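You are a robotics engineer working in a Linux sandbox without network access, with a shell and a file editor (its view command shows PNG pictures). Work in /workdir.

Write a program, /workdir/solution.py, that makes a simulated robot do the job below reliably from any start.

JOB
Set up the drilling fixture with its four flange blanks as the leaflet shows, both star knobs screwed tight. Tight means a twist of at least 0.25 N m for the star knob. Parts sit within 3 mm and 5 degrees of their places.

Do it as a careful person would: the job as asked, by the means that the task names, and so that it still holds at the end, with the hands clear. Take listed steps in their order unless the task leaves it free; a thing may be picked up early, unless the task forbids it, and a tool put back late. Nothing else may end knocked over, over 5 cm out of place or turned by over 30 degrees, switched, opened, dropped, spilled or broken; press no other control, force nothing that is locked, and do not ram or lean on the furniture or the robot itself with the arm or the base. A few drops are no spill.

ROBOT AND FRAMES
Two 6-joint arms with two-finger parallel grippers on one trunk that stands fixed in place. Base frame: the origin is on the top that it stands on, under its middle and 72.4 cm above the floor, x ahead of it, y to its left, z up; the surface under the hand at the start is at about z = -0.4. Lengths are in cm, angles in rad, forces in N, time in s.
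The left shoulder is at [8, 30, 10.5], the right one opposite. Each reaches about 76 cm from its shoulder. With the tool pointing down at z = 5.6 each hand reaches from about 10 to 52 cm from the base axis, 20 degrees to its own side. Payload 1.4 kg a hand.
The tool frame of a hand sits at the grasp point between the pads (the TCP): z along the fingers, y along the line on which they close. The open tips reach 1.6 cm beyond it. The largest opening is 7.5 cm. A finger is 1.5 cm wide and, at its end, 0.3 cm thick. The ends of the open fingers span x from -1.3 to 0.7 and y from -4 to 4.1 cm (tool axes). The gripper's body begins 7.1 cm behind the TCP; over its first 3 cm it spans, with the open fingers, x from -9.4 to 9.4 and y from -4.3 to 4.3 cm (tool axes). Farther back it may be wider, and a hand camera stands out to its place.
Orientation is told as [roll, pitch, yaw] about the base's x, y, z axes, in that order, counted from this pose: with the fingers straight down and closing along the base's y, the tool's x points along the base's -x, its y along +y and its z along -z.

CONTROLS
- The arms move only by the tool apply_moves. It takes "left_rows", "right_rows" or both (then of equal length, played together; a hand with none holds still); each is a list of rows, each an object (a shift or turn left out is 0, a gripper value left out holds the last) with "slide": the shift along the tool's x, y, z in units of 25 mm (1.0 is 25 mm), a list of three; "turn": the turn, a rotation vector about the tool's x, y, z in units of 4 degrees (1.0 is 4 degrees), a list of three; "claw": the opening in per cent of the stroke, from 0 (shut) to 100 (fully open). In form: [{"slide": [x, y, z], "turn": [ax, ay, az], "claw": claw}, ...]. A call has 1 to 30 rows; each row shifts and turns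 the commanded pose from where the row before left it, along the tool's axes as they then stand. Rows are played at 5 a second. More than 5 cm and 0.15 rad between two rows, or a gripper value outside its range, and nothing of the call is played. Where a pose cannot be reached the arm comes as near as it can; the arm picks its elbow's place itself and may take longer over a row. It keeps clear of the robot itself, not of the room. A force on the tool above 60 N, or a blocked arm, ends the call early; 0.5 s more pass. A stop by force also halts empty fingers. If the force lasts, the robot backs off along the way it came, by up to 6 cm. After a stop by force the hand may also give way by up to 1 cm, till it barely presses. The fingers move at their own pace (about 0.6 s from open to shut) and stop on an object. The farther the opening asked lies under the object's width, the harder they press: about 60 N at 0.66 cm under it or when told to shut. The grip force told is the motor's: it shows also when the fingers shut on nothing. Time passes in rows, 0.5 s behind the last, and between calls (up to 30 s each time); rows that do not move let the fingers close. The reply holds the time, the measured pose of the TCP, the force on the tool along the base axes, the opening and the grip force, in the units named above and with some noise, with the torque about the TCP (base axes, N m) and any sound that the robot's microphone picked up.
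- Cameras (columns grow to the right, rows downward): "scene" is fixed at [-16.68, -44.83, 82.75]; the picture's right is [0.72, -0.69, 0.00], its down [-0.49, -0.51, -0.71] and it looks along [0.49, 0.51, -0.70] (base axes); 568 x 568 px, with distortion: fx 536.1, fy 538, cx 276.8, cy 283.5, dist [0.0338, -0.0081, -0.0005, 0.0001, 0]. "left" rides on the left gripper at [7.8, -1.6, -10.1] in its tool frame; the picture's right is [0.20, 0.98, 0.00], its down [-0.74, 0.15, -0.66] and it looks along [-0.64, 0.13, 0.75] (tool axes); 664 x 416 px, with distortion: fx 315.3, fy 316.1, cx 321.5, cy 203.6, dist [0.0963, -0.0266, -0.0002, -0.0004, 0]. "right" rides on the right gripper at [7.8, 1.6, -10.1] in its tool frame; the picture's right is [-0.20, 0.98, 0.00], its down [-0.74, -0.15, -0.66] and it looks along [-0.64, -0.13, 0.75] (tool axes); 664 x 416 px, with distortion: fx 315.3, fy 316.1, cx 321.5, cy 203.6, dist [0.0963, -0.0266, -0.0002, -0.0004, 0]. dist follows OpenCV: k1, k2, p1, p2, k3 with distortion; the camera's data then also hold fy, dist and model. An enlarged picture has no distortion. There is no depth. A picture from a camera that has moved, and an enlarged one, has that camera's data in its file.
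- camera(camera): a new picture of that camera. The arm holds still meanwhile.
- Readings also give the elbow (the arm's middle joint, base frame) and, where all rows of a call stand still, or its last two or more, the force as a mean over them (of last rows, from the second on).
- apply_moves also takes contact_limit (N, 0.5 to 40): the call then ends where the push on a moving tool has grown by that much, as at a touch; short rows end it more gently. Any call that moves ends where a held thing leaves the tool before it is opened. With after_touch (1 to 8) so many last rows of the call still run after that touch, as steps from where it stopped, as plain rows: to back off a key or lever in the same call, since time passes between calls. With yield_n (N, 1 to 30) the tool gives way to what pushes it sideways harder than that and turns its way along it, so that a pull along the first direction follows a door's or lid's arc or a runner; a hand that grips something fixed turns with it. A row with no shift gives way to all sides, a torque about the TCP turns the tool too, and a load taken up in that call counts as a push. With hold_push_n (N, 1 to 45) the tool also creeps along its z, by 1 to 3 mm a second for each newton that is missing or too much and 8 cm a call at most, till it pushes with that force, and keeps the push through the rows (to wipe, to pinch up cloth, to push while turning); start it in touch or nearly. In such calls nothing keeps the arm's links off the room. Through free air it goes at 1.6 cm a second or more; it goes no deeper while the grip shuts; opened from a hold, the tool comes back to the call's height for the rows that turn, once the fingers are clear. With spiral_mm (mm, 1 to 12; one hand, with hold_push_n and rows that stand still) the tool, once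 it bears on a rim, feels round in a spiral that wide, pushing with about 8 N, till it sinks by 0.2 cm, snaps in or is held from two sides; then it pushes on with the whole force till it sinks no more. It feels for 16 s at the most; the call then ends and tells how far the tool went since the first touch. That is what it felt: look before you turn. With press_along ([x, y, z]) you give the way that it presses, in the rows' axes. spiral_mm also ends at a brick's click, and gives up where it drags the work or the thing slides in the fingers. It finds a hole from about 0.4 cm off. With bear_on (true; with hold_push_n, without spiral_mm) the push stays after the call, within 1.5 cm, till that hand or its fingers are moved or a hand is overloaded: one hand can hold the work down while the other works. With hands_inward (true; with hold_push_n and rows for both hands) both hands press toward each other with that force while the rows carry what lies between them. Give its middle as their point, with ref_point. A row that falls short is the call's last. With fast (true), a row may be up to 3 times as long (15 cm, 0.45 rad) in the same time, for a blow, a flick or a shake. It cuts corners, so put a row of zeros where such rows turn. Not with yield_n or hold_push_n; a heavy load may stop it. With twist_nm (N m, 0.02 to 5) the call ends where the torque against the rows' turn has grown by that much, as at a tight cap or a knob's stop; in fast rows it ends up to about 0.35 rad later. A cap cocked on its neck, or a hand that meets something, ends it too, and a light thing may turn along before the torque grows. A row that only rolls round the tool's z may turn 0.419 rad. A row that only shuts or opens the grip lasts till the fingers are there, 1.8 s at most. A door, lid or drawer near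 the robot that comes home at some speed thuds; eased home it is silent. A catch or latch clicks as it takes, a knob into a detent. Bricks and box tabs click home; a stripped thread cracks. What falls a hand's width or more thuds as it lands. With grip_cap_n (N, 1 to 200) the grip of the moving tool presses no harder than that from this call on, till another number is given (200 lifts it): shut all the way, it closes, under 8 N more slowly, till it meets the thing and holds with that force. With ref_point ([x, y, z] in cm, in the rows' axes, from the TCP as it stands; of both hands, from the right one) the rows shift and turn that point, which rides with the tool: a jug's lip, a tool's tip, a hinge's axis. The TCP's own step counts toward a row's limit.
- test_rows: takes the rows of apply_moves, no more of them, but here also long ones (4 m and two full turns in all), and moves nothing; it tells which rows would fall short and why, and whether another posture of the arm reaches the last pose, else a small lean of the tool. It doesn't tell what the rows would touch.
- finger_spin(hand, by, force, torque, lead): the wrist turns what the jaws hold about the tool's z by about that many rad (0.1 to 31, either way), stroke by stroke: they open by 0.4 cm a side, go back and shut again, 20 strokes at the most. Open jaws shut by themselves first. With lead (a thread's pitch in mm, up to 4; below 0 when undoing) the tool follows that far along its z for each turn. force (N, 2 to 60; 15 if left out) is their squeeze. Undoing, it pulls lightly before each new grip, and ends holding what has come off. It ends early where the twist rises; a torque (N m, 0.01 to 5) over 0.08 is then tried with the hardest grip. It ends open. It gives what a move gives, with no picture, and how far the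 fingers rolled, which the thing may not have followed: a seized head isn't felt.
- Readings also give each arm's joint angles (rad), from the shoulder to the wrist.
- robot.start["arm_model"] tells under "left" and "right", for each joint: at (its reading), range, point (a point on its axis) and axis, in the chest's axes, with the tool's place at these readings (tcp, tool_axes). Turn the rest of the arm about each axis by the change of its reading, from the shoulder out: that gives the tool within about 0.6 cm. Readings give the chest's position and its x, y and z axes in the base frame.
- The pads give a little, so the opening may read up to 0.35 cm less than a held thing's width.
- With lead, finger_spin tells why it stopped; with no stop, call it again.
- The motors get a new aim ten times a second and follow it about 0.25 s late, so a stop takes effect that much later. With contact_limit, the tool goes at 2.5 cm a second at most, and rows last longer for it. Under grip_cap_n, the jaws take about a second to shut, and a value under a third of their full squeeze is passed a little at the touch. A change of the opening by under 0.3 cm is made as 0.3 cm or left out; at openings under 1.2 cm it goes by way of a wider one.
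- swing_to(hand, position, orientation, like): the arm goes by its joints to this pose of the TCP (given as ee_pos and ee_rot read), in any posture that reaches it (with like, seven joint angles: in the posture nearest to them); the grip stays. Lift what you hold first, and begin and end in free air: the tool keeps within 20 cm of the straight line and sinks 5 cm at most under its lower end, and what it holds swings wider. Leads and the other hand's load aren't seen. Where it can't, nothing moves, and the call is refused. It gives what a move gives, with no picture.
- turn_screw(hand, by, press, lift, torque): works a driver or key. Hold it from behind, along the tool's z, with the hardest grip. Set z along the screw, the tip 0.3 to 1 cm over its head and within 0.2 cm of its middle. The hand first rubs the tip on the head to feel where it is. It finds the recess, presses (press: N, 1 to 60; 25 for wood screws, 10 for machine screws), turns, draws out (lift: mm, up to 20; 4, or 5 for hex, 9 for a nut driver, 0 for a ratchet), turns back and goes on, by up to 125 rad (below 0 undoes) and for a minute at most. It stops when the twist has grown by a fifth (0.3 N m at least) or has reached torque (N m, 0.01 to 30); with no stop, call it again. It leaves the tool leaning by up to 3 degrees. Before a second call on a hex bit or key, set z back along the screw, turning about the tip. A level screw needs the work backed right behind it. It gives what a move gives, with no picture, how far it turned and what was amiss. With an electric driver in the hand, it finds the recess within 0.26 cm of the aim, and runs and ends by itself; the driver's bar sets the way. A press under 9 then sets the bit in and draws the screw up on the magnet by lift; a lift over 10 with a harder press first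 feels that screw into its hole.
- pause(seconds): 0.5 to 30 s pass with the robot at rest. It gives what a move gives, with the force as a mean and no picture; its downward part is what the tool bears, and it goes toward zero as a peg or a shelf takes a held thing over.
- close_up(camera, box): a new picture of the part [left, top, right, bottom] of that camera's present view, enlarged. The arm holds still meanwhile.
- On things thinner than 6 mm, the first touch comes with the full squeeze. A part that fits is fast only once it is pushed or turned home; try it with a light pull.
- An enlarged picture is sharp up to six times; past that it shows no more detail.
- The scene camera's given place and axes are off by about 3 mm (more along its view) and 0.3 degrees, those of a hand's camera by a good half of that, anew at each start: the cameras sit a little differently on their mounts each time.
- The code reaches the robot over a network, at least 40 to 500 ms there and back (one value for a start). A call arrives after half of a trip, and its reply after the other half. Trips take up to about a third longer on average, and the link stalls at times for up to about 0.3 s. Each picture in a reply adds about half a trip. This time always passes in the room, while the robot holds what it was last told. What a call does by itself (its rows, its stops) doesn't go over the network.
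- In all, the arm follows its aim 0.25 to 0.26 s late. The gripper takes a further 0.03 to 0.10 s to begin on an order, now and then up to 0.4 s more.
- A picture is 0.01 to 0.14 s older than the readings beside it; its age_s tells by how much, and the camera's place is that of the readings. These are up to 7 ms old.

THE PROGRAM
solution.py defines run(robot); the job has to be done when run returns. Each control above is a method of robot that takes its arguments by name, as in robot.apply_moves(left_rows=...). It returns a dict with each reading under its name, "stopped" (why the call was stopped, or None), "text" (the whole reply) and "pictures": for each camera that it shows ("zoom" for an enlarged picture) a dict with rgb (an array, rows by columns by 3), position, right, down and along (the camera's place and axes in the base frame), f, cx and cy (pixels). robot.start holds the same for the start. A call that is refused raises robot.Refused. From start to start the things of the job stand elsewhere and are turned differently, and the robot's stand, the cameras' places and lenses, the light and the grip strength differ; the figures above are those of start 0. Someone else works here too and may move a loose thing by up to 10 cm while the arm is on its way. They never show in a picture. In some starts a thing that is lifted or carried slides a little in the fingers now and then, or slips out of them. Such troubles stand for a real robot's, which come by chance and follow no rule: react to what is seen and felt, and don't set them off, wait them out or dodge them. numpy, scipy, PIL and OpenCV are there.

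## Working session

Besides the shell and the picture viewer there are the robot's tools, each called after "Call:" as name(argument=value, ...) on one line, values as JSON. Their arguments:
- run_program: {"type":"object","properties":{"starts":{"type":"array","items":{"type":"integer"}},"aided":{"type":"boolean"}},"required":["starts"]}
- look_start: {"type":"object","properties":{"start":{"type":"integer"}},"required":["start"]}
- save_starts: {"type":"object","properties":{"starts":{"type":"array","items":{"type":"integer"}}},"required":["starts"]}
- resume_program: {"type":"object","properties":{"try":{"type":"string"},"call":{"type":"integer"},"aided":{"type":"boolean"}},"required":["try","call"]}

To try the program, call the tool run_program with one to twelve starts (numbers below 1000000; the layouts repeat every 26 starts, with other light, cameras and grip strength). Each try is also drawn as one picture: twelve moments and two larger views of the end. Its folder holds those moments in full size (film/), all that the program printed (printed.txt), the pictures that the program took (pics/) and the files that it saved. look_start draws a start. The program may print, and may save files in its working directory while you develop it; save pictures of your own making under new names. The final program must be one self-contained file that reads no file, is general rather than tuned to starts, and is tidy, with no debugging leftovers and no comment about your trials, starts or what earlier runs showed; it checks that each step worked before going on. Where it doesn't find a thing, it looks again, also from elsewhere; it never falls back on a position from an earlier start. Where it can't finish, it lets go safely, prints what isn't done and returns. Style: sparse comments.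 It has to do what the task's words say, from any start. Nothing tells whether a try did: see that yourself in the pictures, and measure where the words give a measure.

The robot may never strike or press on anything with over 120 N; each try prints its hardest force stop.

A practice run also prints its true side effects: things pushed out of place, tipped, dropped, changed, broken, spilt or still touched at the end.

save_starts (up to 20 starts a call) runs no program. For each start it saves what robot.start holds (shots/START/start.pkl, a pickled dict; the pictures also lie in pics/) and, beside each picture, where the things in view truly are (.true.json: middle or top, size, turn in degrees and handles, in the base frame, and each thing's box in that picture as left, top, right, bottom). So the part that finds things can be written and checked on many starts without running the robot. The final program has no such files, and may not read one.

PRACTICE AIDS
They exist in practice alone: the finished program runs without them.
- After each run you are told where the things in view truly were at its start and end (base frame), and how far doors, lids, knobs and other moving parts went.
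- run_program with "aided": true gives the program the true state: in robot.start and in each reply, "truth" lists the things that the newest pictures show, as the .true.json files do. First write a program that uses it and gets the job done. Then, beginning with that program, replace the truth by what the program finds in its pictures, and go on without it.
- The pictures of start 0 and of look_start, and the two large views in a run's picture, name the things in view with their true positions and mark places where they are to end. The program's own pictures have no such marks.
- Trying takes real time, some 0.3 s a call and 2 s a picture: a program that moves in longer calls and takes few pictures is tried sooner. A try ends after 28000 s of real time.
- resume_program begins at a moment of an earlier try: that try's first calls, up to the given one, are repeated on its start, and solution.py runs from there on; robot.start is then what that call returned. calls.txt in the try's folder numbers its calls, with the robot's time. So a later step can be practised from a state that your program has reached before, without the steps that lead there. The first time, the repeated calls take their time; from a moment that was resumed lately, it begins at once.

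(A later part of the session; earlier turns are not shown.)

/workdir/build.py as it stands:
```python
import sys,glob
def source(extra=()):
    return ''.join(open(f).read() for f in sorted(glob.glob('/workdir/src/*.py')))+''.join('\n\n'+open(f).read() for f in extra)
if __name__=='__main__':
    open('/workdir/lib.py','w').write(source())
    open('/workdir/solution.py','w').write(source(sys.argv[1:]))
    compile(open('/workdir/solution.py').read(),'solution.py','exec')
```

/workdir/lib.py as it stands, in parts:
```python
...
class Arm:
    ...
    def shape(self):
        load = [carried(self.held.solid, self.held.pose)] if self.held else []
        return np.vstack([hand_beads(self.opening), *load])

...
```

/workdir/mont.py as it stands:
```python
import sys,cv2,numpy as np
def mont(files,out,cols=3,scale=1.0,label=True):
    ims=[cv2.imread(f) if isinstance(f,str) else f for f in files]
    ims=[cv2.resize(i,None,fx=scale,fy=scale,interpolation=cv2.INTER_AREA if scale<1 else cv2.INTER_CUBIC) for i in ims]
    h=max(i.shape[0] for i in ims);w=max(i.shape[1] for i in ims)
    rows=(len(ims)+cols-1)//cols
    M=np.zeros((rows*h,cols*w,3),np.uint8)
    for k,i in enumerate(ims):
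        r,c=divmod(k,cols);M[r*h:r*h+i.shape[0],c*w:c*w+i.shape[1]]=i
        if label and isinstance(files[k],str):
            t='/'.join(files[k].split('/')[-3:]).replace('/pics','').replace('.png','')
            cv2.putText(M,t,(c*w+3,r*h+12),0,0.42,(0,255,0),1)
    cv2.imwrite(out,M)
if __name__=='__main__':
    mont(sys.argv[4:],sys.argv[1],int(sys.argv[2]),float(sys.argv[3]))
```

```bash
cd /workdir && python build.py && python lint.py && wc solution.py && tail -30 solution.py && grep -c -E "pickle|Dbg|imwrite|open\(" solution.py; rm -rf src_057; cp -r src src_057; cp solution.py final_057.py
```

```text
once ['run']
attr never read set()
edges unused {'eye'}
  2647  15632 129977 solution.py
                check_fitted(survey)
        except Trouble as trouble:
            print('Trying again:', trouble)


def stand_clear(survey, arm):
    """Lays down what the hand still holds and takes the arm out of the way."""
    for _ in range(3):
        with contextlib.suppress(Trouble):
            if arm.holds_on():
                lay_aside(survey, arm)
            if not arm.parked:
                arm.park()


def run(robot):
    rig, survey, tight = Rig(robot), None, 0
    try:
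        survey = look_round(rig)
        assemble(survey)
        for knob in [thing for thing in rig.room.fitted if thing.kind == 'knob']:
            print('A star knob is tight at %.2f N m.' % Turner(rig, knob).tighten())
            tight += 1
    except Trouble as trouble:
        left = {kind: count - sum(thing.kind == kind for thing in rig.room.fitted) for kind, count in COUNTS.items()}
        print('Stopped: %s.' % trouble)
        print('Not done:', ', '.join(['fit %d x %s' % (count, kind) for kind, count in left.items() if count] +
                                     ['tighten %d x knob' % (COUNTS['knob'] - tight)]))
    for arm in rig.arms:
        stand_clear(survey, arm)
3
```

```bash
cd /workdir && grep -n -E "pickle|Dbg|imwrite|open\(" solution.py; df -h /workdir | tail -1
```

```text
709:    def is_open(self, points):
1590:    return found[sharp & room.is_open(found)]
1664:        cells = cells[self.room.is_open(apply(self.room.plate, cells))]
/dev/vda        252G   28G   54G  35% /
```

Call:
run_program(starts=[340,341,342,343,344,345,346,347,348,349,350,351])

```text
start 340: the program ran to its end; ended at 1785 s after 954 calls; force stops 0; side effects: none; picture: runs/057_start340/film.png
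truly, at the start (base frame, cm): locating pin middle [41.7, 50.3, 1.7], turned 62.0 degrees; flange blank middle [15.0, -12.1, 0.9], turned 110.0 degrees; locating pin middle [24.4, 5.9, 1.7], turned -72.0 degrees; flange blank middle [33.4, -11.1, 0.9], turned -116.0 degrees; locating pin middle [36.2, 39.1, 1.7], turned -125.0 degrees; flange blank middle [15.3, 3.1, 0.9], turned 132.0 degrees; locating pin middle [40.9, 27.2, 1.7], turned 12.0 degrees; flange blank middle [19.4, -23.0, 0.9], turned -161.0 degrees; tooling ball middle [53.2, 20.1, 2.4], turned 165.0 degrees; lift spring middle [61.8, 24.9, 1.4], turned -42.0 degrees; bridge clamp middle [28.6, -37.2, 0.8], turned 143.0 degrees; thick washer middle [26.5, 20.1, 0.2], turned -35.0 degrees; lift spring middle [30.7, 43.7, 1.4], turned -48.0 degrees; bridge clamp middle [50.0, -5.8, 0.8], turned 88.0 degrees; star knob middle [27.8, 35.8, 1.0], turned -36.0 degrees; clamp rest middle [41.8, -20.9, 0.4], turned -103.0 degrees
truly, at the end (base frame, cm): locating pin middle [35.8, 15.3, 2.5], turned 16.0 degrees; flange blank middle [44.5, 13.3, 4.1], turned -160.0 degrees; flange blank middle [41.5, -0.3, 4.1], turned -113.0 degrees; locating pin middle [44.5, 13.3, 2.5], turned -125.0 degrees; flange blank middle [35.8, 15.3, 4.1], turned -170.0 degrees; locating pin middle [32.6, 1.7, 2.5], turned -5.0 degrees; flange blank middle [32.7, 1.7, 4.1], turned -146.0 degrees; tooling ball middle [34.2, 8.5, 3.2], turned 149.0 degrees; brass setting puck middle [43.0, 6.5, 2.6], turned 18.0 degrees; lift spring middle [37.1, 0.7, 3.6], turned -84.0 degrees; bridge clamp middle [37.1, 0.8, 5.6], turned 167.0 degrees; thick washer middle [37.0, 0.6, 6.9], turned -23.0 degrees; lift spring middle [40.2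, 14.3, 3.6], turned -106.0 degrees; bridge clamp middle [40.2, 14.3, 5.6], turned -13.0 degrees; thick washer middle [40.2, 14.3, 6.9], turned 32.0 degrees; star knob middle [37.0, 0.7, 8.5], turned -108.0 degrees
Trying again: the right hand does not get there
A star knob is tight at 0.58 N m.
A star knob is tight at 0.59 N m.

start 341: the program ran to its end; ended at 1564 s after 882 calls; force stops 0; side effects: none; picture: runs/057_start341/film.png
truly, at the start (base frame, cm): locating pin middle [5.4, 13.5, 1.5], turned -35.0 degrees; flange blank middle [26.9, -47.3, 0.8], turned -8.0 degrees; flange blank middle [42.4, -55.3, 0.8], turned 156.0 degrees; locating pin middle [28.2, 8.4, 1.5], turned -77.0 degrees; flange blank middle [38.9, -44.6, 0.8], turned 6.0 degrees; locating pin middle [47.3, 26.5, 1.3], turned 88.0 degrees; flange blank middle [14.3, -24.1, 0.8], turned 118.0 degrees; tooling ball middle [40.0, 3.8, 2.3], turned -37.0 degrees; brass setting puck middle [22.9, -23.4, 1.0], turned -81.0 degrees; lift spring middle [27.1, 13.8, 1.3], turned 151.0 degrees; bridge clamp middle [55.9, -42.8, 1.2], turned 33.0 degrees; thick washer middle [35.2, 3.5, 0.1], turned 171.0 degrees; lift spring middle [16.9, -11.5, 1.3], turned 51.0 degrees; bridge clamp middle [49.4, -21.6, 0.6], turned 86.0 degrees; star knob middle [48.5, 19.3, 0.9], turned -38.0 degrees; star knob middle [18.2, 9.5, 0.9], turned -52.0 degrees
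truly, at the end (base frame, cm): locating pin middle [31.4, -21.8, 2.3], turned -139.0 degrees; flange blank middle [38.3, -6.7, 4.0], turned 82.0 degrees; flange blank middle [40.3, -20.5, 4.0], turned 175.0 degrees; locating pin middle [40.3, -20.5, 2.3], turned -149.0 degrees; flange blank middle [31.4, -21.8, 4.0], turned 47.0 degrees; locating pin middle [38.3, -6.7, 2.3], turned 2.0 degrees; flange blank middle [29.3, -8.0, 4.0], turned -151.0 degrees; tooling ball middle [30.4, -14.9, 3.1], turned -38.0 degrees; brass setting puck middle [39.3, -13.6, 2.4], turned 15.0 degrees; lift spring middle [35.9, -21.2, 3.5], turned 106.0 degrees; bridge clamp middle [35.9, -21.2, 5.4], turned 8.0 degrees; thick washer middle [35.8, -21.2, 6.8], turned 141.0 degrees; lift spring middle [33.9, -7.3, 3.5], turned 32.0 degrees; bridge clamp middle [33.8, -7.4, 5.4], turned 8.0 degrees; thick washer middle [33.8, -7.2, 6.8], turned -173.0 degrees; star knob middle [33.8, -7.3, 8.4], turned -101.0 degrees
Trying again: the right arm fell short (out of reach)
A star knob is tight at 0.53 N m.
A star knob is tight at 0.56 N m.

start 342: the program ran to its end; ended at 1671 s after 873 calls; force stops 0; side effects: none; picture: runs/057_start342/film.png
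truly, at the start (base frame, cm): locating pin middle [50.6, 14.0, 1.2], turned 129.0 degrees; flange blank middle [49.6, -6.8, 0.5], turned 123.0 degrees; locating pin middle [29.5, 37.3, 1.2], turned -109.0 degrees; flange blank middle [23.6, -14.8, 0.5], turned 9.0 degrees; locating pin middle [24.9, 31.6, 1.2], turned 179.0 degrees; flange blank middle [17.1, -6.2, 0.5], turned -23.0 degrees; locating pin middle [18.4, 14.5, 1.2], turned -178.0 degrees; flange blank middle [32.2, -26.2, 0.5], turned -135.0 degrees; tooling ball middle [51.2, 23.9, 2.0], turned -177.0 degrees; brass setting puck middle [30.1, 22.8, 1.3], turned -96.0 degrees; lift spring middle [20.8, 43.3, 0.9], turned 134.0 degrees; bridge clamp middle [8.9, -2.9, 0.3], turned 77.0 degrees; thick washer middle [36.9, 48.7, -0.2], turned 163.0 degrees; lift spring middle [47.3, 5.5, 0.9], turned 33.0 degrees; bridge clamp middle [54.8, -20.9, 0.3], turned -24.0 degrees; thick washer middle [51.5, 28.7, -0.2], turned -79.0 degrees
truly, at the end (base frame, cm): locating pin middle [29.9, 12.3, 2.0], turned 143.0 degrees; flange blank middle [29.7, -1.7, 3.7], turned 94.0 degrees; flange blank middle [29.9, 12.3, 3.7], turned 70.0 degrees; flange blank middle [38.9, 12.2, 3.7], turned 7.0 degrees; locating pin middle [38.9, 12.2, 2.0], turned -104.0 degrees; flange blank middle [38.7, -1.8, 3.7], turned -89.0 degrees; tooling ball middle [29.8, 5.3, 2.8], turned 137.0 degrees; brass setting puck middle [38.8, 5.2, 2.1], turned -112.0 degrees; lift spring middle [34.2, -1.7, 3.1], turned 15.0 degrees; bridge clamp middle [34.5, 12.2, 5.1], turned -1.0 degrees; thick washer middle [34.4, 12.2, 6.4], turned 134.0 degrees; lift spring middle [34.4, 12.3, 3.1], turned 29.0 degrees; bridge clamp middle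 [34.2, -1.7, 5.1], turned -1.0 degrees; thick washer middle [34.2, -1.6, 6.4], turned -79.0 degrees; star knob middle [34.4, 12.3, 8.0], turned -177.0 degrees; star knob middle [34.2, -1.7, 8.0], turned 78.0 degrees
Trying again: the spring is not where it was
Trying again: the spring is not where it was
A star knob is tight at 0.56 N m.
A star knob is tight at 0.57 N m.

start 343: the program ran to its end; ended at 1745 s after 858 calls; force stops 0; side effects: none; picture: runs/057_start343/film.png
truly, at the start (base frame, cm): locating pin middle [53.9, 19.9, 1.4], turned 11.0 degrees; flange blank middle [4.0, -49.9, 0.7], turned 62.0 degrees; locating pin middle [38.6, 2.9, 1.2], turned -128.0 degrees; flange blank middle [16.4, -46.1, 0.7], turned -159.0 degrees; locating pin middle [48.0, -9.4, 1.4], turned -172.0 degrees; flange blank middle [23.0, -37.2, 0.7], turned -101.0 degrees; locating pin middle [27.4, 12.2, 1.1], turned 141.0 degrees; flange blank middle [46.9, -23.1, 0.7], turned 94.0 degrees; tooling ball middle [43.9, -1.5, 2.2], turned -162.0 degrees; brass setting puck middle [39.6, -27.6, 1.5], turned -83.0 degrees; lift spring middle [58.6, 5.6, 1.1], turned 117.0 degrees; bridge clamp middle [42.2, -55.0, 0.5], turned -154.0 degrees; thick washer middle [50.8, 1.5, 0.0], turned 127.0 degrees; lift spring middle [27.3, 7.2, 1.1], turned 7.0 degrees; bridge clamp middle [26.3, -58.8, 0.5], turned 21.0 degrees; thick washer middle [20.1, -0.9, 0.0], turned 29.0 degrees
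truly, at the end (base frame, cm): flange blank middle [26.9, -7.2, 3.9], turned 152.0 degrees; flange blank middle [35.9, -8.1, 3.9], turned -54.0 degrees; flange blank middle [34.5, -22.1, 3.9], turned -42.0 degrees; flange blank middle [25.5, -21.1, 3.9], turned 50.0 degrees; tooling ball middle [26.3, -14.1, 3.0], turned -176.0 degrees; brass setting puck middle [35.2, -15.1, 2.3], turned -35.0 degrees; lift spring middle [31.5, -7.7, 3.3], turned 101.0 degrees; bridge clamp middle [30.1, -21.6, 5.3], turned 174.0 degrees; lift spring middle [30.1, -21.6, 3.3], turned -38.0 degrees; bridge clamp middle [31.5, -7.6, 5.3], turned -6.0 degrees; thick washer middle [30.0, -21.6, 6.6], turned -47.0 degrees; star knob middle [30.0, -21.6, 8.2], turned 58.0 degrees; star knob middle [31.4, -7.7, 8.2], turned -61.0 degrees
A star knob is tight at 0.53 N m.
A star knob is tight at 0.54 N m.

start 344: the program ran to its end; ended at 1572 s after 854 calls; force stops 0; side effects: none; picture: runs/057_start344/film.png
truly, at the start (base frame, cm): locating pin middle [20.4, 6.6, 0.9], turned 147.0 degrees; flange blank middle [35.8, -58.0, 0.1], turned -91.0 degrees; locating pin middle [31.8, -5.4, 0.9], turned 130.0 degrees; flange blank middle [52.8, -30.4, 0.1], turned -69.0 degrees; locating pin middle [38.6, 25.5, 0.9], turned 32.0 degrees; flange blank middle [20.7, -35.2, 0.1], turned -131.0 degrees; locating pin middle [54.0, -15.8, 0.9], turned 46.0 degrees; flange blank middle [44.3, -47.7, 0.1], turned -63.0 degrees; tooling ball middle [57.2, -21.9, 1.6], turned -95.0 degrees; brass setting puck middle [46.0, 22.8, 1.0], turned 128.0 degrees; lift spring middle [23.8, -14.1, 0.6], turned -1.0 degrees; bridge clamp middle [70.1, -45.4, 0.0],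 turned 112.0 degrees; thick washer middle [27.3, -18.4, -0.6], turned -153.0 degrees; lift spring middle [47.8, -1.8, 0.6], turned 97.0 degrees; bridge clamp middle [34.1, -39.8, 0.0], turned -97.0 degrees; thick washer middle [27.9, 15.8, -0.6], turned 62.0 degrees
truly, at the end (base frame, cm): flange blank middle [42.6, -10.5, 3.3], turned 16.0 degrees; flange blank middle [45.9, -24.1, 3.3], turned -71.0 degrees; locating pin middle [33.8, -12.6, 1.7], turned 47.0 degrees; flange blank middle [33.8, -12.6, 3.3], turned -40.0 degrees; flange blank middle [37.0, -26.2, 3.3], turned -33.0 degrees; tooling ball middle [35.4, -19.4, 2.4], turned -80.0 degrees; brass setting puck middle [44.2, -17.3, 1.8], turned 82.0 degrees; lift spring middle [41.4, -25.2, 2.8], turned -61.0 degrees; bridge clamp middle [38.1, -11.6, 4.8], turned -167.0 degrees; thick washer middle [41.4, -25.2, 6.1], turned -168.0 degrees; lift spring middle [38.1, -11.5, 2.8], turned 82.0 degrees; bridge clamp middle [41.4, -25.2, 4.8], turned 13.0 degrees; thick washer middle [38.2, -11.5, 6.1], turned 30.0 degrees; star knob middle [41.4, -25.2, 7.7], turned -24.0 degrees; star knob middle [38.2, -11.5, 7.7], turned 150.0 degrees; clamp rest middle [55.3, -42.4, -0.4], turned -77.0 degrees
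Trying again: the right hand does not get there
A star knob is tight at 0.61 N m.
A star knob is tight at 0.50 N m.

start 345: the program ran to its end; ended at 1561 s after 872 calls; force stops 0; side effects: none; picture: runs/057_start345/film.png
truly, at the start (base frame, cm): locating pin middle [46.8, 4.0, 1.3], turned 91.0 degrees; flange blank middle [20.1, -14.2, 0.9], turned -112.0 degrees; locating pin middle [25.1, 16.3, 1.6], turned -9.0 degrees; flange blank middle [24.5, -37.0, 0.9], turned 116.0 degrees; locating pin middle [26.8, 6.6, 1.3], turned 180.0 degrees; flange blank middle [52.2, -19.8, 0.9], turned 11.0 degrees; locating pin middle [47.8, 0.7, 1.6], turned 63.0 degrees; flange blank middle [36.6, -40.5, 0.9], turned 176.0 degrees; tooling ball middle [9.6, 11.4, 2.4], turned -111.0 degrees; brass setting puck middle [44.6, 37.0, 1.7], turned 102.0 degrees; lift spring middle [11.5, 16.1, 1.3], turned 61.0 degrees; bridge clamp middle [27.7, -28.3, 0.7], turned -8.0 degrees; bridge clamp middle [31.0, -49.7, 0.7], turned -90.0 degrees; thick washer middle [54.0, -8.8, 0.2], turned 72.0 degrees; star knob middle [14.4, 0.0, 1.0], turned 162.0 degrees; star knob middle [57.1, 24.9, 1.0], turned 147.0 degrees
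truly, at the end (base frame, cm): flange blank middle [40.9, -4.1, 4.1], turned -127.0 degrees; flange blank middle [41.8, -18.0, 4.1], turned 177.0 degrees; flange blank middle [32.7, -18.5, 4.1], turned -3.0 degrees; flange blank middle [31.9, -4.5, 4.1], turned -169.0 degrees; tooling ball middle [32.3, -11.5, 3.2], turned -141.0 degrees; brass setting puck middle [41.3, -11.0, 2.5], turned 58.0 degrees; lift spring middle [37.3, -18.2, 3.5], turned -16.0 degrees; bridge clamp middle [36.5, -4.3, 5.5], turned 3.0 degrees; thick washer middle [36.3, -4.3, 6.8], turned -35.0 degrees; lift spring middle [36.4, -4.3, 3.5], turned 159.0 degrees; bridge clamp middle [37.3, -18.2, 5.5], turned 4.0 degrees; thick washer middle [37.2, -18.2, 6.8], turned 58.0 degrees; star knob middle [37.2, -18.3, 8.4], turned 83.0 degrees; star knob middle [36.4, -4.3, 8.4], turned 101.0 degrees; clamp rest middle [47.9, -37.7, 0.4], turned -87.0 degrees
Trying again: the pin is not where it was
A star knob is tight at 0.56 N m.
A star knob is tight at 0.57 N m.

start 346: the program ran to its end; ended at 1609 s after 836 calls; force stops 0; side effects: none; picture: runs/057_start346/film.png
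truly, at the start (base frame, cm): locating pin middle [31.2, 53.8, 1.8], turned 167.0 degrees; flange blank middle [17.0, 17.2, 1.0], turned 21.0 degrees; locating pin middle [38.9, 41.3, 1.8], turned 109.0 degrees; flange blank middle [15.3, -18.0, 1.0], turned -106.0 degrees; locating pin middle [38.1, 26.7, 1.8], turned -59.0 degrees; flange blank middle [22.7, -9.5, 1.0], turned -173.0 degrees; locating pin middle [34.0, 33.0, 1.5], turned -134.0 degrees; flange blank middle [5.3, -15.9, 1.0], turned 42.0 degrees; tooling ball middle [52.6, 10.5, 2.5], turned 83.0 degrees; brass setting puck middle [51.0, 50.9, 1.9], turned -43.0 degrees; lift spring middle [23.3, 36.2, 1.5], turned 80.0 degrees; bridge clamp middle [10.7, -1.9, 0.9], turned 106.0 degrees; thick washer middle [58.6, 38.8, 0.3], turned -143.0 degrees; lift spring middle [48.9, 7.2, 1.5], turned -19.0 degrees; bridge clamp middle [23.3, -28.0, 0.9], turned -36.0 degrees; thick washer middle [36.4, 47.7, 0.3], turned 20.0 degrees
truly, at the end (base frame, cm): locating pin middle [31.9, 17.8, 2.6], turned 107.0 degrees; flange blank middle [31.9, 17.8, 4.2], turned 81.0 degrees; locating pin middle [40.6, 15.5, 2.6], turned 108.0 degrees; flange blank middle [37.0, 2.0, 4.2], turned -75.0 degrees; flange blank middle [40.6, 15.4, 4.2], turned -101.0 degrees; flange blank middle [28.4, 4.3, 4.2], turned 130.0 degrees; tooling ball middle [30.1, 11.0, 3.3], turned 68.0 degrees; brass setting puck middle [38.8, 8.7, 2.7], turned -104.0 degrees; lift spring middle [36.3, 16.7, 3.7], turned 80.0 degrees; bridge clamp middle [36.3, 16.6, 5.7], turned 165.0 degrees; thick washer middle [32.6, 3.1, 7.0], turned 173.0 degrees; lift spring middle [32.7, 3.1, 3.7], turned -35.0 degrees; bridge clamp middle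 [32.6, 3.1, 5.7], turned -15.0 degrees; thick washer middle [36.3, 16.6, 7.0], turned -26.0 degrees; star knob middle [32.7, 3.1, 8.6], turned 91.0 degrees; star knob middle [36.3, 16.7, 8.6], turned -60.0 degrees
A star knob is tight at 0.55 N m.
A star knob is tight at 0.55 N m.

start 347: the program ran to its end; ended at 1557 s after 874 calls; force stops 0; side effects: none; picture: runs/057_start347/film.png
truly, at the start (base frame, cm): locating pin middle [31.5, 26.1, 1.0], turned -24.0 degrees; flange blank middle [-1.1, -17.9, 0.2], turned 28.0 degrees; locating pin middle [36.3, 34.5, 1.0], turned 68.0 degrees; flange blank middle [17.3, -18.1, 0.2], turned -27.0 degrees; locating pin middle [43.0, 56.0, 1.0], turned -1.0 degrees; flange blank middle [21.6, 22.3, 0.2], turned -30.0 degrees; locating pin middle [51.9, 16.6, 1.0], turned -123.0 degrees; flange blank middle [15.0, -7.8, 0.2], turned -45.0 degrees; tooling ball middle [57.8, 20.8, 1.7], turned 55.0 degrees; brass setting puck middle [36.6, 27.3, 0.4], turned -103.0 degrees; lift spring middle [20.9, 9.2, 0.7], turned -17.0 degrees; bridge clamp middle [26.9, -33.5, 0.1], turned -119.0 degrees; thick washer middle [28.4, 45.4, -0.5], turned 14.0 degrees; lift spring middle [58.5, 27.3, 0.7], turned -39.0 degrees; bridge clamp middle [29.5, -19.7, 0.1], turned -112.0 degrees; thick washer middle [18.0, 2.2, -0.5], turned -86.0 degrees
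truly, at the end (base frame, cm): flange blank middle [30.4, 0.3, 3.4], turned 25.0 degrees; locating pin middle [42.0, 12.1, 1.8], turned 80.0 degrees; flange blank middle [39.0, -1.6, 3.4], turned 4.0 degrees; locating pin middle [30.4, 0.3, 1.8], turned -46.0 degrees; flange blank middle [33.3, 14.0, 3.4], turned -60.0 degrees; locating pin middle [33.2, 14.0, 1.8], turned -125.0 degrees; flange blank middle [42.0, 12.1, 3.4], turned -32.0 degrees; tooling ball middle [31.8, 7.1, 2.5], turned 25.0 degrees; brass setting puck middle [40.6, 5.3, 1.9], turned 68.0 degrees; lift spring middle [37.7, 13.0, 2.9], turned 28.0 degrees; bridge clamp middle [34.7, -0.7, 4.9], turned 168.0 degrees; thick washer middle [34.7, -0.7, 6.2], turned -32.0 degrees; lift spring middle [34.7, -0.7, 2.9], turned -81.0 degrees; bridge clamp middle [37.7, 13.0, 4.9], turned -13.0 degrees; thick washer middle [37.7, 13.0, 6.2], turned -27.0 degrees; star knob middle [37.7, 13.1, 7.8], turned 108.0 degrees
A star knob is tight at 0.58 N m.
A star knob is tight at 0.58 N m.

start 348: the program ran to its end; ended at 1780 s after 972 calls; force stops 0; side effects: none; picture: runs/057_start348/film.png
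truly, at the start (base frame, cm): locating pin middle [45.1, 27.8, 1.1], turned 103.0 degrees; flange blank middle [30.0, -37.8, 0.3], turned 22.0 degrees; locating pin middle [21.9, -9.7, 0.8], turned -21.0 degrees; flange blank middle [12.6, -47.0, 0.3], turned -146.0 degrees; locating pin middle [31.7, 4.6, 1.1], turned 103.0 degrees; flange blank middle [16.9, -12.5, 0.3], turned 95.0 degrees; locating pin middle [47.9, -1.5, 1.1], turned 170.0 degrees; flange blank middle [24.2, -21.8, 0.3], turned 7.0 degrees; tooling ball middle [11.0, 0.2, 1.8], turned -65.0 degrees; brass setting puck middle [36.9, 32.5, 1.2], turned -22.0 degrees; lift spring middle [17.8, 9.7, 0.8], turned -154.0 degrees; bridge clamp middle [51.7, -49.1, 0.2], turned 157.0 degrees; thick washer middle [21.9, -2.8, -0.4], turned 5.0 degrees; lift spring middle [15.6, -3.0, 0.8], turned 19.0 degrees; bridge clamp middle [37.4, -31.9, 0.2], turned -81.0 degrees; thick washer middle [49.8, -14.0, -0.4], turned 95.0 degrees
truly, at the end (base frame, cm): locating pin middle [30.4, -6.8, 1.9], turned -79.0 degrees; flange blank middle [39.2, -4.8, 3.5], turned 22.0 degrees; flange blank middle [42.1, -18.6, 3.5], turned -84.0 degrees; flange blank middle [33.3, -20.5, 3.5], turned 50.0 degrees; flange blank middle [30.4, -6.7, 3.5], turned -8.0 degrees; tooling ball middle [31.9, -13.6, 2.6], turned -125.0 degrees; brass setting puck middle [40.6, -11.8, 2.0], turned -97.0 degrees; bridge clamp middle [37.6, -19.5, 5.0], turned -168.0 degrees; thick washer middle [34.8, -5.8, 6.3], turned -73.0 degrees; lift spring middle [34.8, -5.8, 3.0], turned -71.0 degrees; bridge clamp middle [34.9, -5.8, 5.0], turned 11.0 degrees; star knob middle [34.8, -5.8, 7.9], turned -2.0 degrees; star knob middle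 [37.7, -19.5, 7.9], turned 152.0 degrees
Trying again: the left hand was held up (stopped in row 6 (left hand): the held thing left the tool; the commanded pose is now the measured one)
Trying again: the left arm fell short (stopped in row 9 (left hand): the held thing left the tool; the commanded pose is now the measured one)
Trying again: the right hand does not get there
A star knob is tight at 0.55 N m.
A star knob is tight at 0.54 N m.

start 349: the program ran to its end; ended at 1706 s after 850 calls; force stops 0; side effects: none; picture: runs/057_start349/film.png
truly, at the start (base frame, cm): locating pin middle [21.6, 19.3, 1.3], turned -110.0 degrees; flange blank middle [24.7, -43.0, 0.5], turned 173.0 degrees; locating pin middle [48.3, -31.3, 1.3], turned -71.0 degrees; flange blank middle [32.1, -44.3, 0.5], turned -92.0 degrees; locating pin middle [49.4, 3.0, 1.3], turned -78.0 degrees; flange blank middle [15.4, -29.7, 0.5], turned -33.0 degrees; flange blank middle [18.7, -57.3, 0.5], turned -150.0 degrees; tooling ball middle [45.2, -24.5, 2.0], turned 41.0 degrees; brass setting puck middle [17.1, 12.5, 1.4], turned -54.0 degrees; lift spring middle [46.4, -18.1, 1.0], turned 35.0 degrees; bridge clamp middle [11.7, -51.0, 0.4], turned 87.0 degrees; thick washer middle [28.3, 4.8, -0.2], turned -92.0 degrees; lift spring middle [10.0, -16.3, 1.0], turned -50.0 degrees; bridge clamp middle [59.3, -55.8, 0.4], turned -113.0 degrees; thick washer middle [22.7, -35.8, -0.2], turned -134.0 degrees; star knob middle [13.4, 3.6, 0.6], turned 15.0 degrees
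truly, at the end (base frame, cm): flange blank middle [37.4, -31.5, 3.7], turned -173.0 degrees; flange blank middle [37.4, -17.5, 3.7], turned -14.0 degrees; locating pin middle [28.4, -17.5, 2.1], turned -93.0 degrees; flange blank middle [28.4, -17.5, 3.7], turned 132.0 degrees; flange blank middle [28.4, -31.4, 3.7], turned -91.0 degrees; tooling ball middle [28.5, -24.4, 2.8], turned 43.0 degrees; brass setting puck middle [37.5, -24.5, 2.2], turned -117.0 degrees; lift spring middle [32.9, -31.5, 3.2], turned 6.0 degrees; bridge clamp middle [32.9, -31.5, 5.2], turned 180.0 degrees; thick washer middle [33.0, -17.4, 6.5], turned -150.0 degrees; lift spring middle [33.0, -17.4, 3.2], turned -64.0 degrees; bridge clamp middle [33.0, -17.4, 5.2], turned 0.0 degrees; thick washer middle [32.9, -31.5, 6.5], turned -168.0 degrees; star knob middle [32.9, -31.4, 8.1], turned -85.0 degrees; star knob middle [33.0, -17.4, 8.1], turned 36.0 degrees
Trying again: the spring cannot be set down as it is held
Trying again: the clamp does not show between the fingers
A star knob is tight at 0.57 N m.
A star knob is tight at 0.59 N m.

start 350: the program ran to its end; ended at 1786 s after 944 calls; force stops 0; side effects: none; picture: runs/057_start350/film.png
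truly, at the start (base frame, cm): locating pin middle [48.2, -3.5, 1.0], turned 81.0 degrees; flange blank middle [20.2, -10.5, 0.6], turned -34.0 degrees; locating pin middle [41.5, 4.9, 1.3], turned 165.0 degrees; flange blank middle [31.7, -43.1, 0.6], turned 127.0 degrees; locating pin middle [5.1, -8.5, 1.3], turned -150.0 degrees; flange blank middle [23.7, -24.8, 0.6], turned -123.0 degrees; locating pin middle [48.5, 16.2, 1.3], turned -99.0 degrees; flange blank middle [50.1, -10.9, 0.6], turned 178.0 degrees; tooling ball middle [14.3, 5.5, 2.1], turned -118.0 degrees; brass setting puck middle [28.6, 6.8, 1.4], turned -152.0 degrees; lift spring middle [11.3, -16.6, 1.0], turned 51.0 degrees; bridge clamp middle [49.3, -31.1, 0.6], turned -49.0 degrees; thick washer middle [21.3, 9.4, -0.1], turned 169.0 degrees; lift spring middle [52.3, -1.5, 1.0], turned -7.0 degrees; bridge clamp middle [17.0, -46.2, 0.4], turned -158.0 degrees; thick washer middle [20.0, 17.9, -0.1], turned 90.0 degrees
truly, at the end (base frame, cm): 
A star knob is tight at 0.58 N m.
A star knob is tight at 0.55 N m.

start 351: the program ran to its end; ended at 1840 s after 952 calls; force stops 0; side effects: none; picture: runs/057_start351/film.png
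truly, at the start (base frame, cm): locating pin middle [34.9, 34.4, 1.5], turned -1.0 degrees; flange blank middle [6.5, -11.0, 0.8], turned 153.0 degrees; locating pin middle [40.7, 31.1, 1.5], turned 65.0 degrees; flange blank middle [0.6, 12.1, 0.8], turned 35.0 degrees; locating pin middle [32.3, 23.9, 1.5], turned 166.0 degrees; flange blank middle [18.9, 16.9, 0.8], turned 132.0 degrees; locating pin middle [39.1, -9.5, 1.5], turned -24.0 degrees; flange blank middle [13.5, 8.5, 0.8], turned -8.0 degrees; tooling ball middle [70.0, 21.7, 0.8], turned -113.0 degrees; brass setting puck middle [60.7, 35.0, 2.2], turned -95.0 degrees; lift spring middle [48.4, 5.4, 1.3], turned 76.0 degrees; bridge clamp middle [16.5, -18.8, 0.8], turned -134.0 degrees; thick washer middle [43.1, 44.3, 0.1], turned -155.0 degrees; lift spring middle [47.8, 38.9, 1.3], turned -159.0 degrees; bridge clamp middle [23.6, -8.0, 0.7], turned -24.0 degrees; thick washer middle [41.5, 23.9, 0.1], turned 26.0 degrees
truly, at the end (base frame, cm): locating pin middle [40.7, 10.8, 2.3], turned -33.0 degrees; flange blank middle [40.7, 10.8, 4.0], turned -116.0 degrees; locating pin middle [34.0, 16.8, 2.3], turned 20.0 degrees; flange blank middle [24.6, 6.5, 4.0], turned -17.0 degrees; flange blank middle [34.0, 16.8, 4.0], turned 138.0 degrees; flange blank middle [31.3, 0.4, 4.0], turned 38.0 degrees; tooling ball middle [29.4, 11.6, 3.1], turned -122.0 degrees; brass setting puck middle [36.0, 5.6, 2.4], turned -124.0 degrees; lift spring middle [28.0, 3.4, 3.5], turned 50.0 degrees; bridge clamp middle [27.9, 3.5, 5.4], turned -43.0 degrees; thick washer middle [28.0, 3.4, 6.8], turned 145.0 degrees; lift spring middle [37.5, 13.8, 3.5], turned 156.0 degrees; bridge clamp middle [37.5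, 13.8, 5.4], turned -42.0 degrees; thick washer middle [37.4, 13.8, 6.8], turned 40.0 degrees; star knob middle [37.4, 13.8, 8.4], turned 59.0 degrees; star knob middle [28.0, 3.4, 8.4], turned -120.0 degrees
Trying again: the right hand was held up (stopped in row 5 (right hand): the held thing left the tool; the commanded pose is now the measured one)
Trying again: the right hand was held up (stopped in row 4 (right hand): the held thing left the tool; the commanded pose is now the measured one)
A star knob is tight at 0.50 N m.
A star knob is tight at 0.58 N m.
```

```bash
cd /workdir && cmp solution.py final_057.py && echo same && ls -d runs/057_* && cat t_end.py && python t_end.py 057
```

```text
same
runs/057_start340
runs/057_start341
runs/057_start342
runs/057_start343
runs/057_start344
runs/057_start345
runs/057_start346
runs/057_start347
runs/057_start348
runs/057_start349
runs/057_start350
runs/057_start351
from dev import *
ims=[]
for d in sorted(glob.glob('runs/%s_*'%sys.argv[1])):
    fs=sorted(glob.glob(d+'/pics/*_zoom.png'),key=lambda f:int(os.path.basename(f).split('_')[0]))
    if len(fs)<100: continue
    im=cv2.imread(fs[-2]);im=(255*(im/255.)**.75).astype(np.uint8);im=cv2.resize(im,(498,312),interpolation=cv2.INTER_AREA)
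    cv2.putText(im,d[5:],(4,14),0,.5,(0,255,0),1);ims.append(im)
while len(ims)%3: ims.append(0*ims[0])
cv2.imwrite('/tmp/a.png',np.vstack([np.hstack(ims[i:i+3]) for i in range(0,len(ims),3)]))
```

View /workdir/runs/057_start350/film.png

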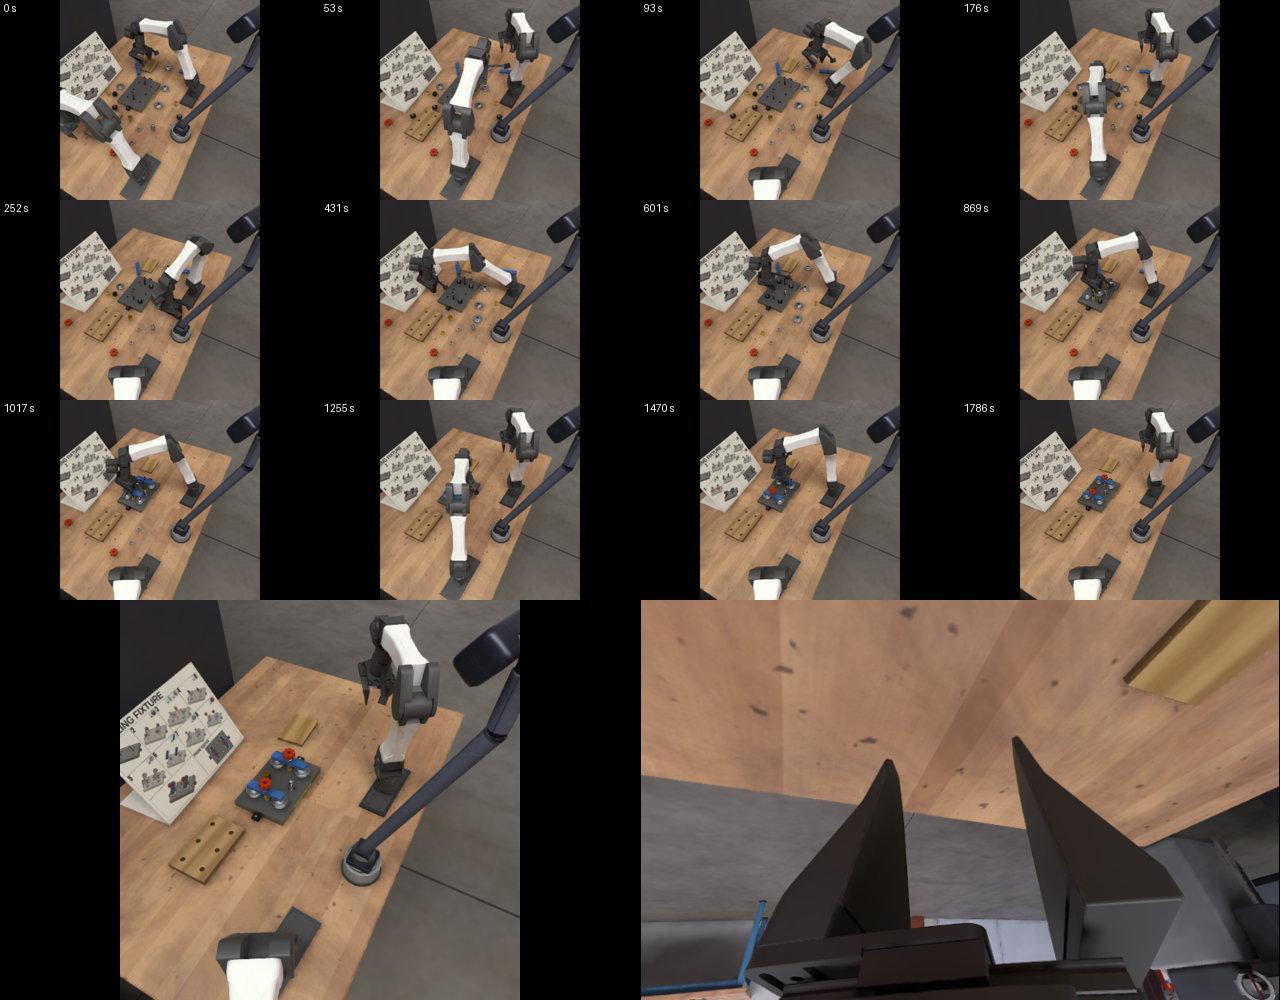

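View /tmp/a.png

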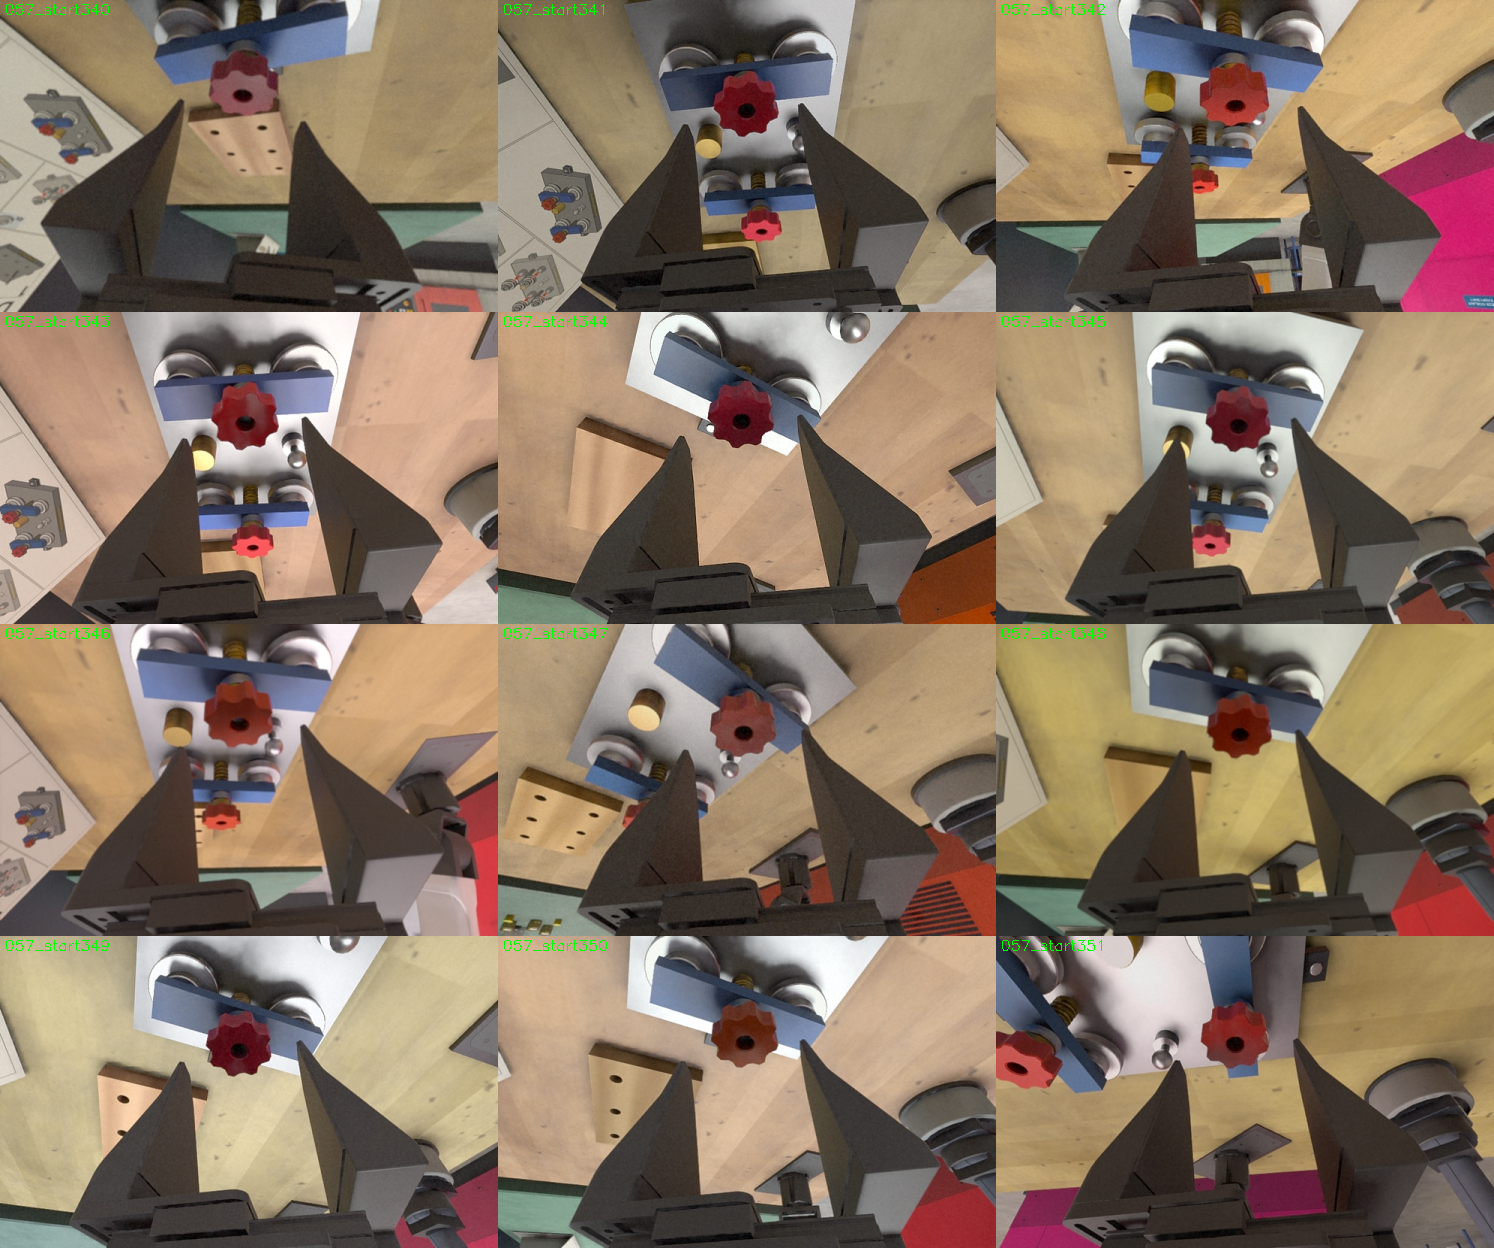

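```bash
cd /workdir && cat src/87_knob.py
```

```text
# ---------------------------------------------------------------- the star knobs

PITCH, LOBE = 0.15, PI / 4
THREAD_START, KNOB_DOWN = 6.15, 5.3
SNUG, TIGHT = 0.3, 0.48


def best_stroke(arm, knob):
    """The hold and the stroke, of one to four lobes, that suit the arm best for turning the knob."""
    poses, _, prices = holds('knob')
    some, starts = np.flatnonzero(poses[:, 2, 2] < -0.6), spun(knob.pose, 24)
    tools = (starts[None] @ inverse(poses[some])[:, None]).reshape(-1, 4, 4)
    each = price_approach(arm, tools, np.full(len(tools), Turner.OPEN), Turner.RISE, arm.room.blocks(without=[knob]))
    worst = np.maximum.accumulate([np.roll(each.reshape(-1, 24), k, axis=1) for k in range(13)])[3::3, :, ::3]
    total = worst + prices[some, None] / 2 + 16 / np.arange(1, 5)[:, None, None]
    lobes, hold, start = np.unravel_index(total.argmin(), total.shape)
    return SimpleNamespace(price=total.min(), arm=arm, hold=poses[some[hold]], start=starts[3 * start],
                           angle=(lobes + 1) * LOBE)


class Turner:
    """Screws down a knob that sits on its stud, stroke by stroke."""
    OPEN, RISE = 5.4, 2.5

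    def __init__(self, rig, knob):
        self.rig, self.knob, self.arm, self.stroke, self.snug = rig, knob, None, None, SNUG

    def gap(self):
        return self.knob.pose[2, 3] - self.rig.room.plate[2, 3] - KNOB_DOWN

    def reach(self):
        """Looks how high the knob is and how its lobes stand, and puts the open fingers round it."""
        for _ in range(3):
            arms = [self.arm] if self.arm else self.rig.arms
            self.stroke = cheapest(*(best_stroke(arm, self.knob) for arm in arms))
            if self.stroke.price >= NEVER:
                raise Trouble('no hand can turn the knob')
            arm = self.arm = self.stroke.arm
            self.rig.use(arm)
            arm.travel(arm.joints_for(shifted(self.tools(0.0), self.RISE * EZ)), self.OPEN + 1)
            found = inspect(arm, self.knob)
            seen = inverse(self.stroke.start) @ found.pose
            if found.score < 0.35 or norm(seen[:2, 3]) > 0.4:
                raise Trouble('the knob does not show on its stud')
            turn = wrap(np.arctan2(seen[1, 0], seen[0, 0]), LOBE)
            self.knob.pose = self.stroke.start = self.stroke.start @ frame(seen[2, 3] * EZ, about(2, turn))
            if abs(turn) < 0.1:
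                break
        arm.settle(self.tools(0.0), 0.15)

    def knob_poses(self, angles):
        return self.stroke.start @ frame(-np.multiply.outer(angles, EZ) * PITCH / (2 * PI), about(2, -angles))

    def tools(self, angles):
        return self.knob_poses(angles) @ inverse(self.stroke.hold)

    def swing(self, first, last, press=0.0, **options):
        tools = shifted(self.tools(np.linspace(first, last, int(abs(last - first) / 0.125) + 2)[1:]), -press * EZ)
        stopped = self.arm.play(self.arm.led([self.arm.joints_for(tool) for tool in tools]), still=2, **options)
        if stopped and 'torque' not in stopped:
            raise Trouble('the hand was held up at the knob (%s)' % stopped)
        return stopped

    def run_down(self, press):
        """Gives the knob some turns; returns whether it has begun to bear."""
        for _ in range(int(np.clip(self.gap() + 0.2, 0.25, 0.5) / PITCH * 2 * PI / self.stroke.angle) + 1):
            self.arm.grip(0, grip_cap_n=GRIP_FORCE)
            if self.swing(0, self.stroke.angle, press, twist_nm=self.snug):
                return True
            self.arm.grip(self.OPEN)
            self.knob.pose = self.stroke.start = shifted(self.stroke.start, -self.stroke.angle * PITCH / (2 * PI) * EZ)
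            sunk = self.tools(self.stroke.angle)[2, 3] - self.arm.pose()[2, 3]
            self.swing(self.stroke.angle, 0, -np.clip(sunk, 0, 0.4))
        return False

    def twist(self):
        """The torque on the hand about the stud, the joints' friction included."""
        return (self.arm.torque + np.cross(self.arm.pose()[:3, 3] - self.knob.pose[:3, 3], self.arm.force) / 100)[2]

    def pull_tight(self):
        """Turns on in small steps; returns the twist that the knob bears beyond what the empty hand feels."""
        angles = np.linspace(0, LOBE, 16)
        idle = []
        for first, last in zip(angles[:3], angles[1:]):
            self.swing(first, last)
            idle.append(self.twist())
        self.swing(angles[3], 0)
        self.arm.grip(0, grip_cap_n=200)
        felt = [0]
        for first, last in zip(angles, angles[1:]):
            self.swing(first, last)
            felt.append(self.twist() - np.median(idle))
            if min(felt[-2:]) > TIGHT or felt[-1] > 1.5 * TIGHT:
                return felt[-1]
        return min(felt[-2:])

    def withdraw(self):
        if self.arm:
            self.arm.grip(self.OPEN)
            self.arm.rise_to(self.tools(0.0)[2, 3] + self.RISE)

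    def tighten(self):
        bears, press, last_gap = False, 0.2, np.inf
        for _ in range(25):
            try:
                self.reach()
                if bears and self.gap() < 0.35:
                    twist = self.pull_tight()
                    if twist > TIGHT:
                        return twist
                    bears, self.snug = twist > SNUG / 2, min(self.snug + 0.04, TIGHT)
                else:
                    press = 0.2 if self.gap() < max(last_gap - 0.15, 0.55) else min(press + 0.3, 1.1)
                    last_gap = self.gap()
                    bears = self.run_down(press)
            except Trouble as trouble:
                print('Trying again:', trouble)
                if self.arm:
                    self.arm.failures.append(self.arm.pose())
            finally:
                with contextlib.suppress(Trouble):
                    self.withdraw()
        raise Trouble('a knob does not come tight')
```

```bash
cd /workdir && cat > t_end2.py <<'E'
from dev import *
rows=[]
for n in sys.argv[2:]:
    d='runs/%s_start%s'%(sys.argv[1],n)
    fs=sorted(glob.glob(d+'/pics/*_zoom.png'),key=lambda f:int(os.path.basename(f).split('_')[0]))[-26:]
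    W=[(f,cv2.imread(f)) for f in fs];W=[(f,i) for f,i in W if i.shape[1]>1.55*i.shape[0]]
    pick=[W[k] for k in np.linspace(max(len(W)-11,0),len(W)-4,4).astype(int)]
    r=[]
    for f,im in pick:
        im=(255*(im/255.)**.75).astype(np.uint8);im=cv2.resize(im,(432,270),interpolation=cv2.INTER_AREA)
        cv2.putText(im,n+' '+os.path.basename(f)[:3],(4,14),0,.5,(0,255,0),1);r.append(im)
    rows.append(np.hstack(r))
cv2.imwrite('/tmp/b.png',np.vstack(rows))
E
python t_end2.py 057 350 348 343 340
```

```text
(no output)
```

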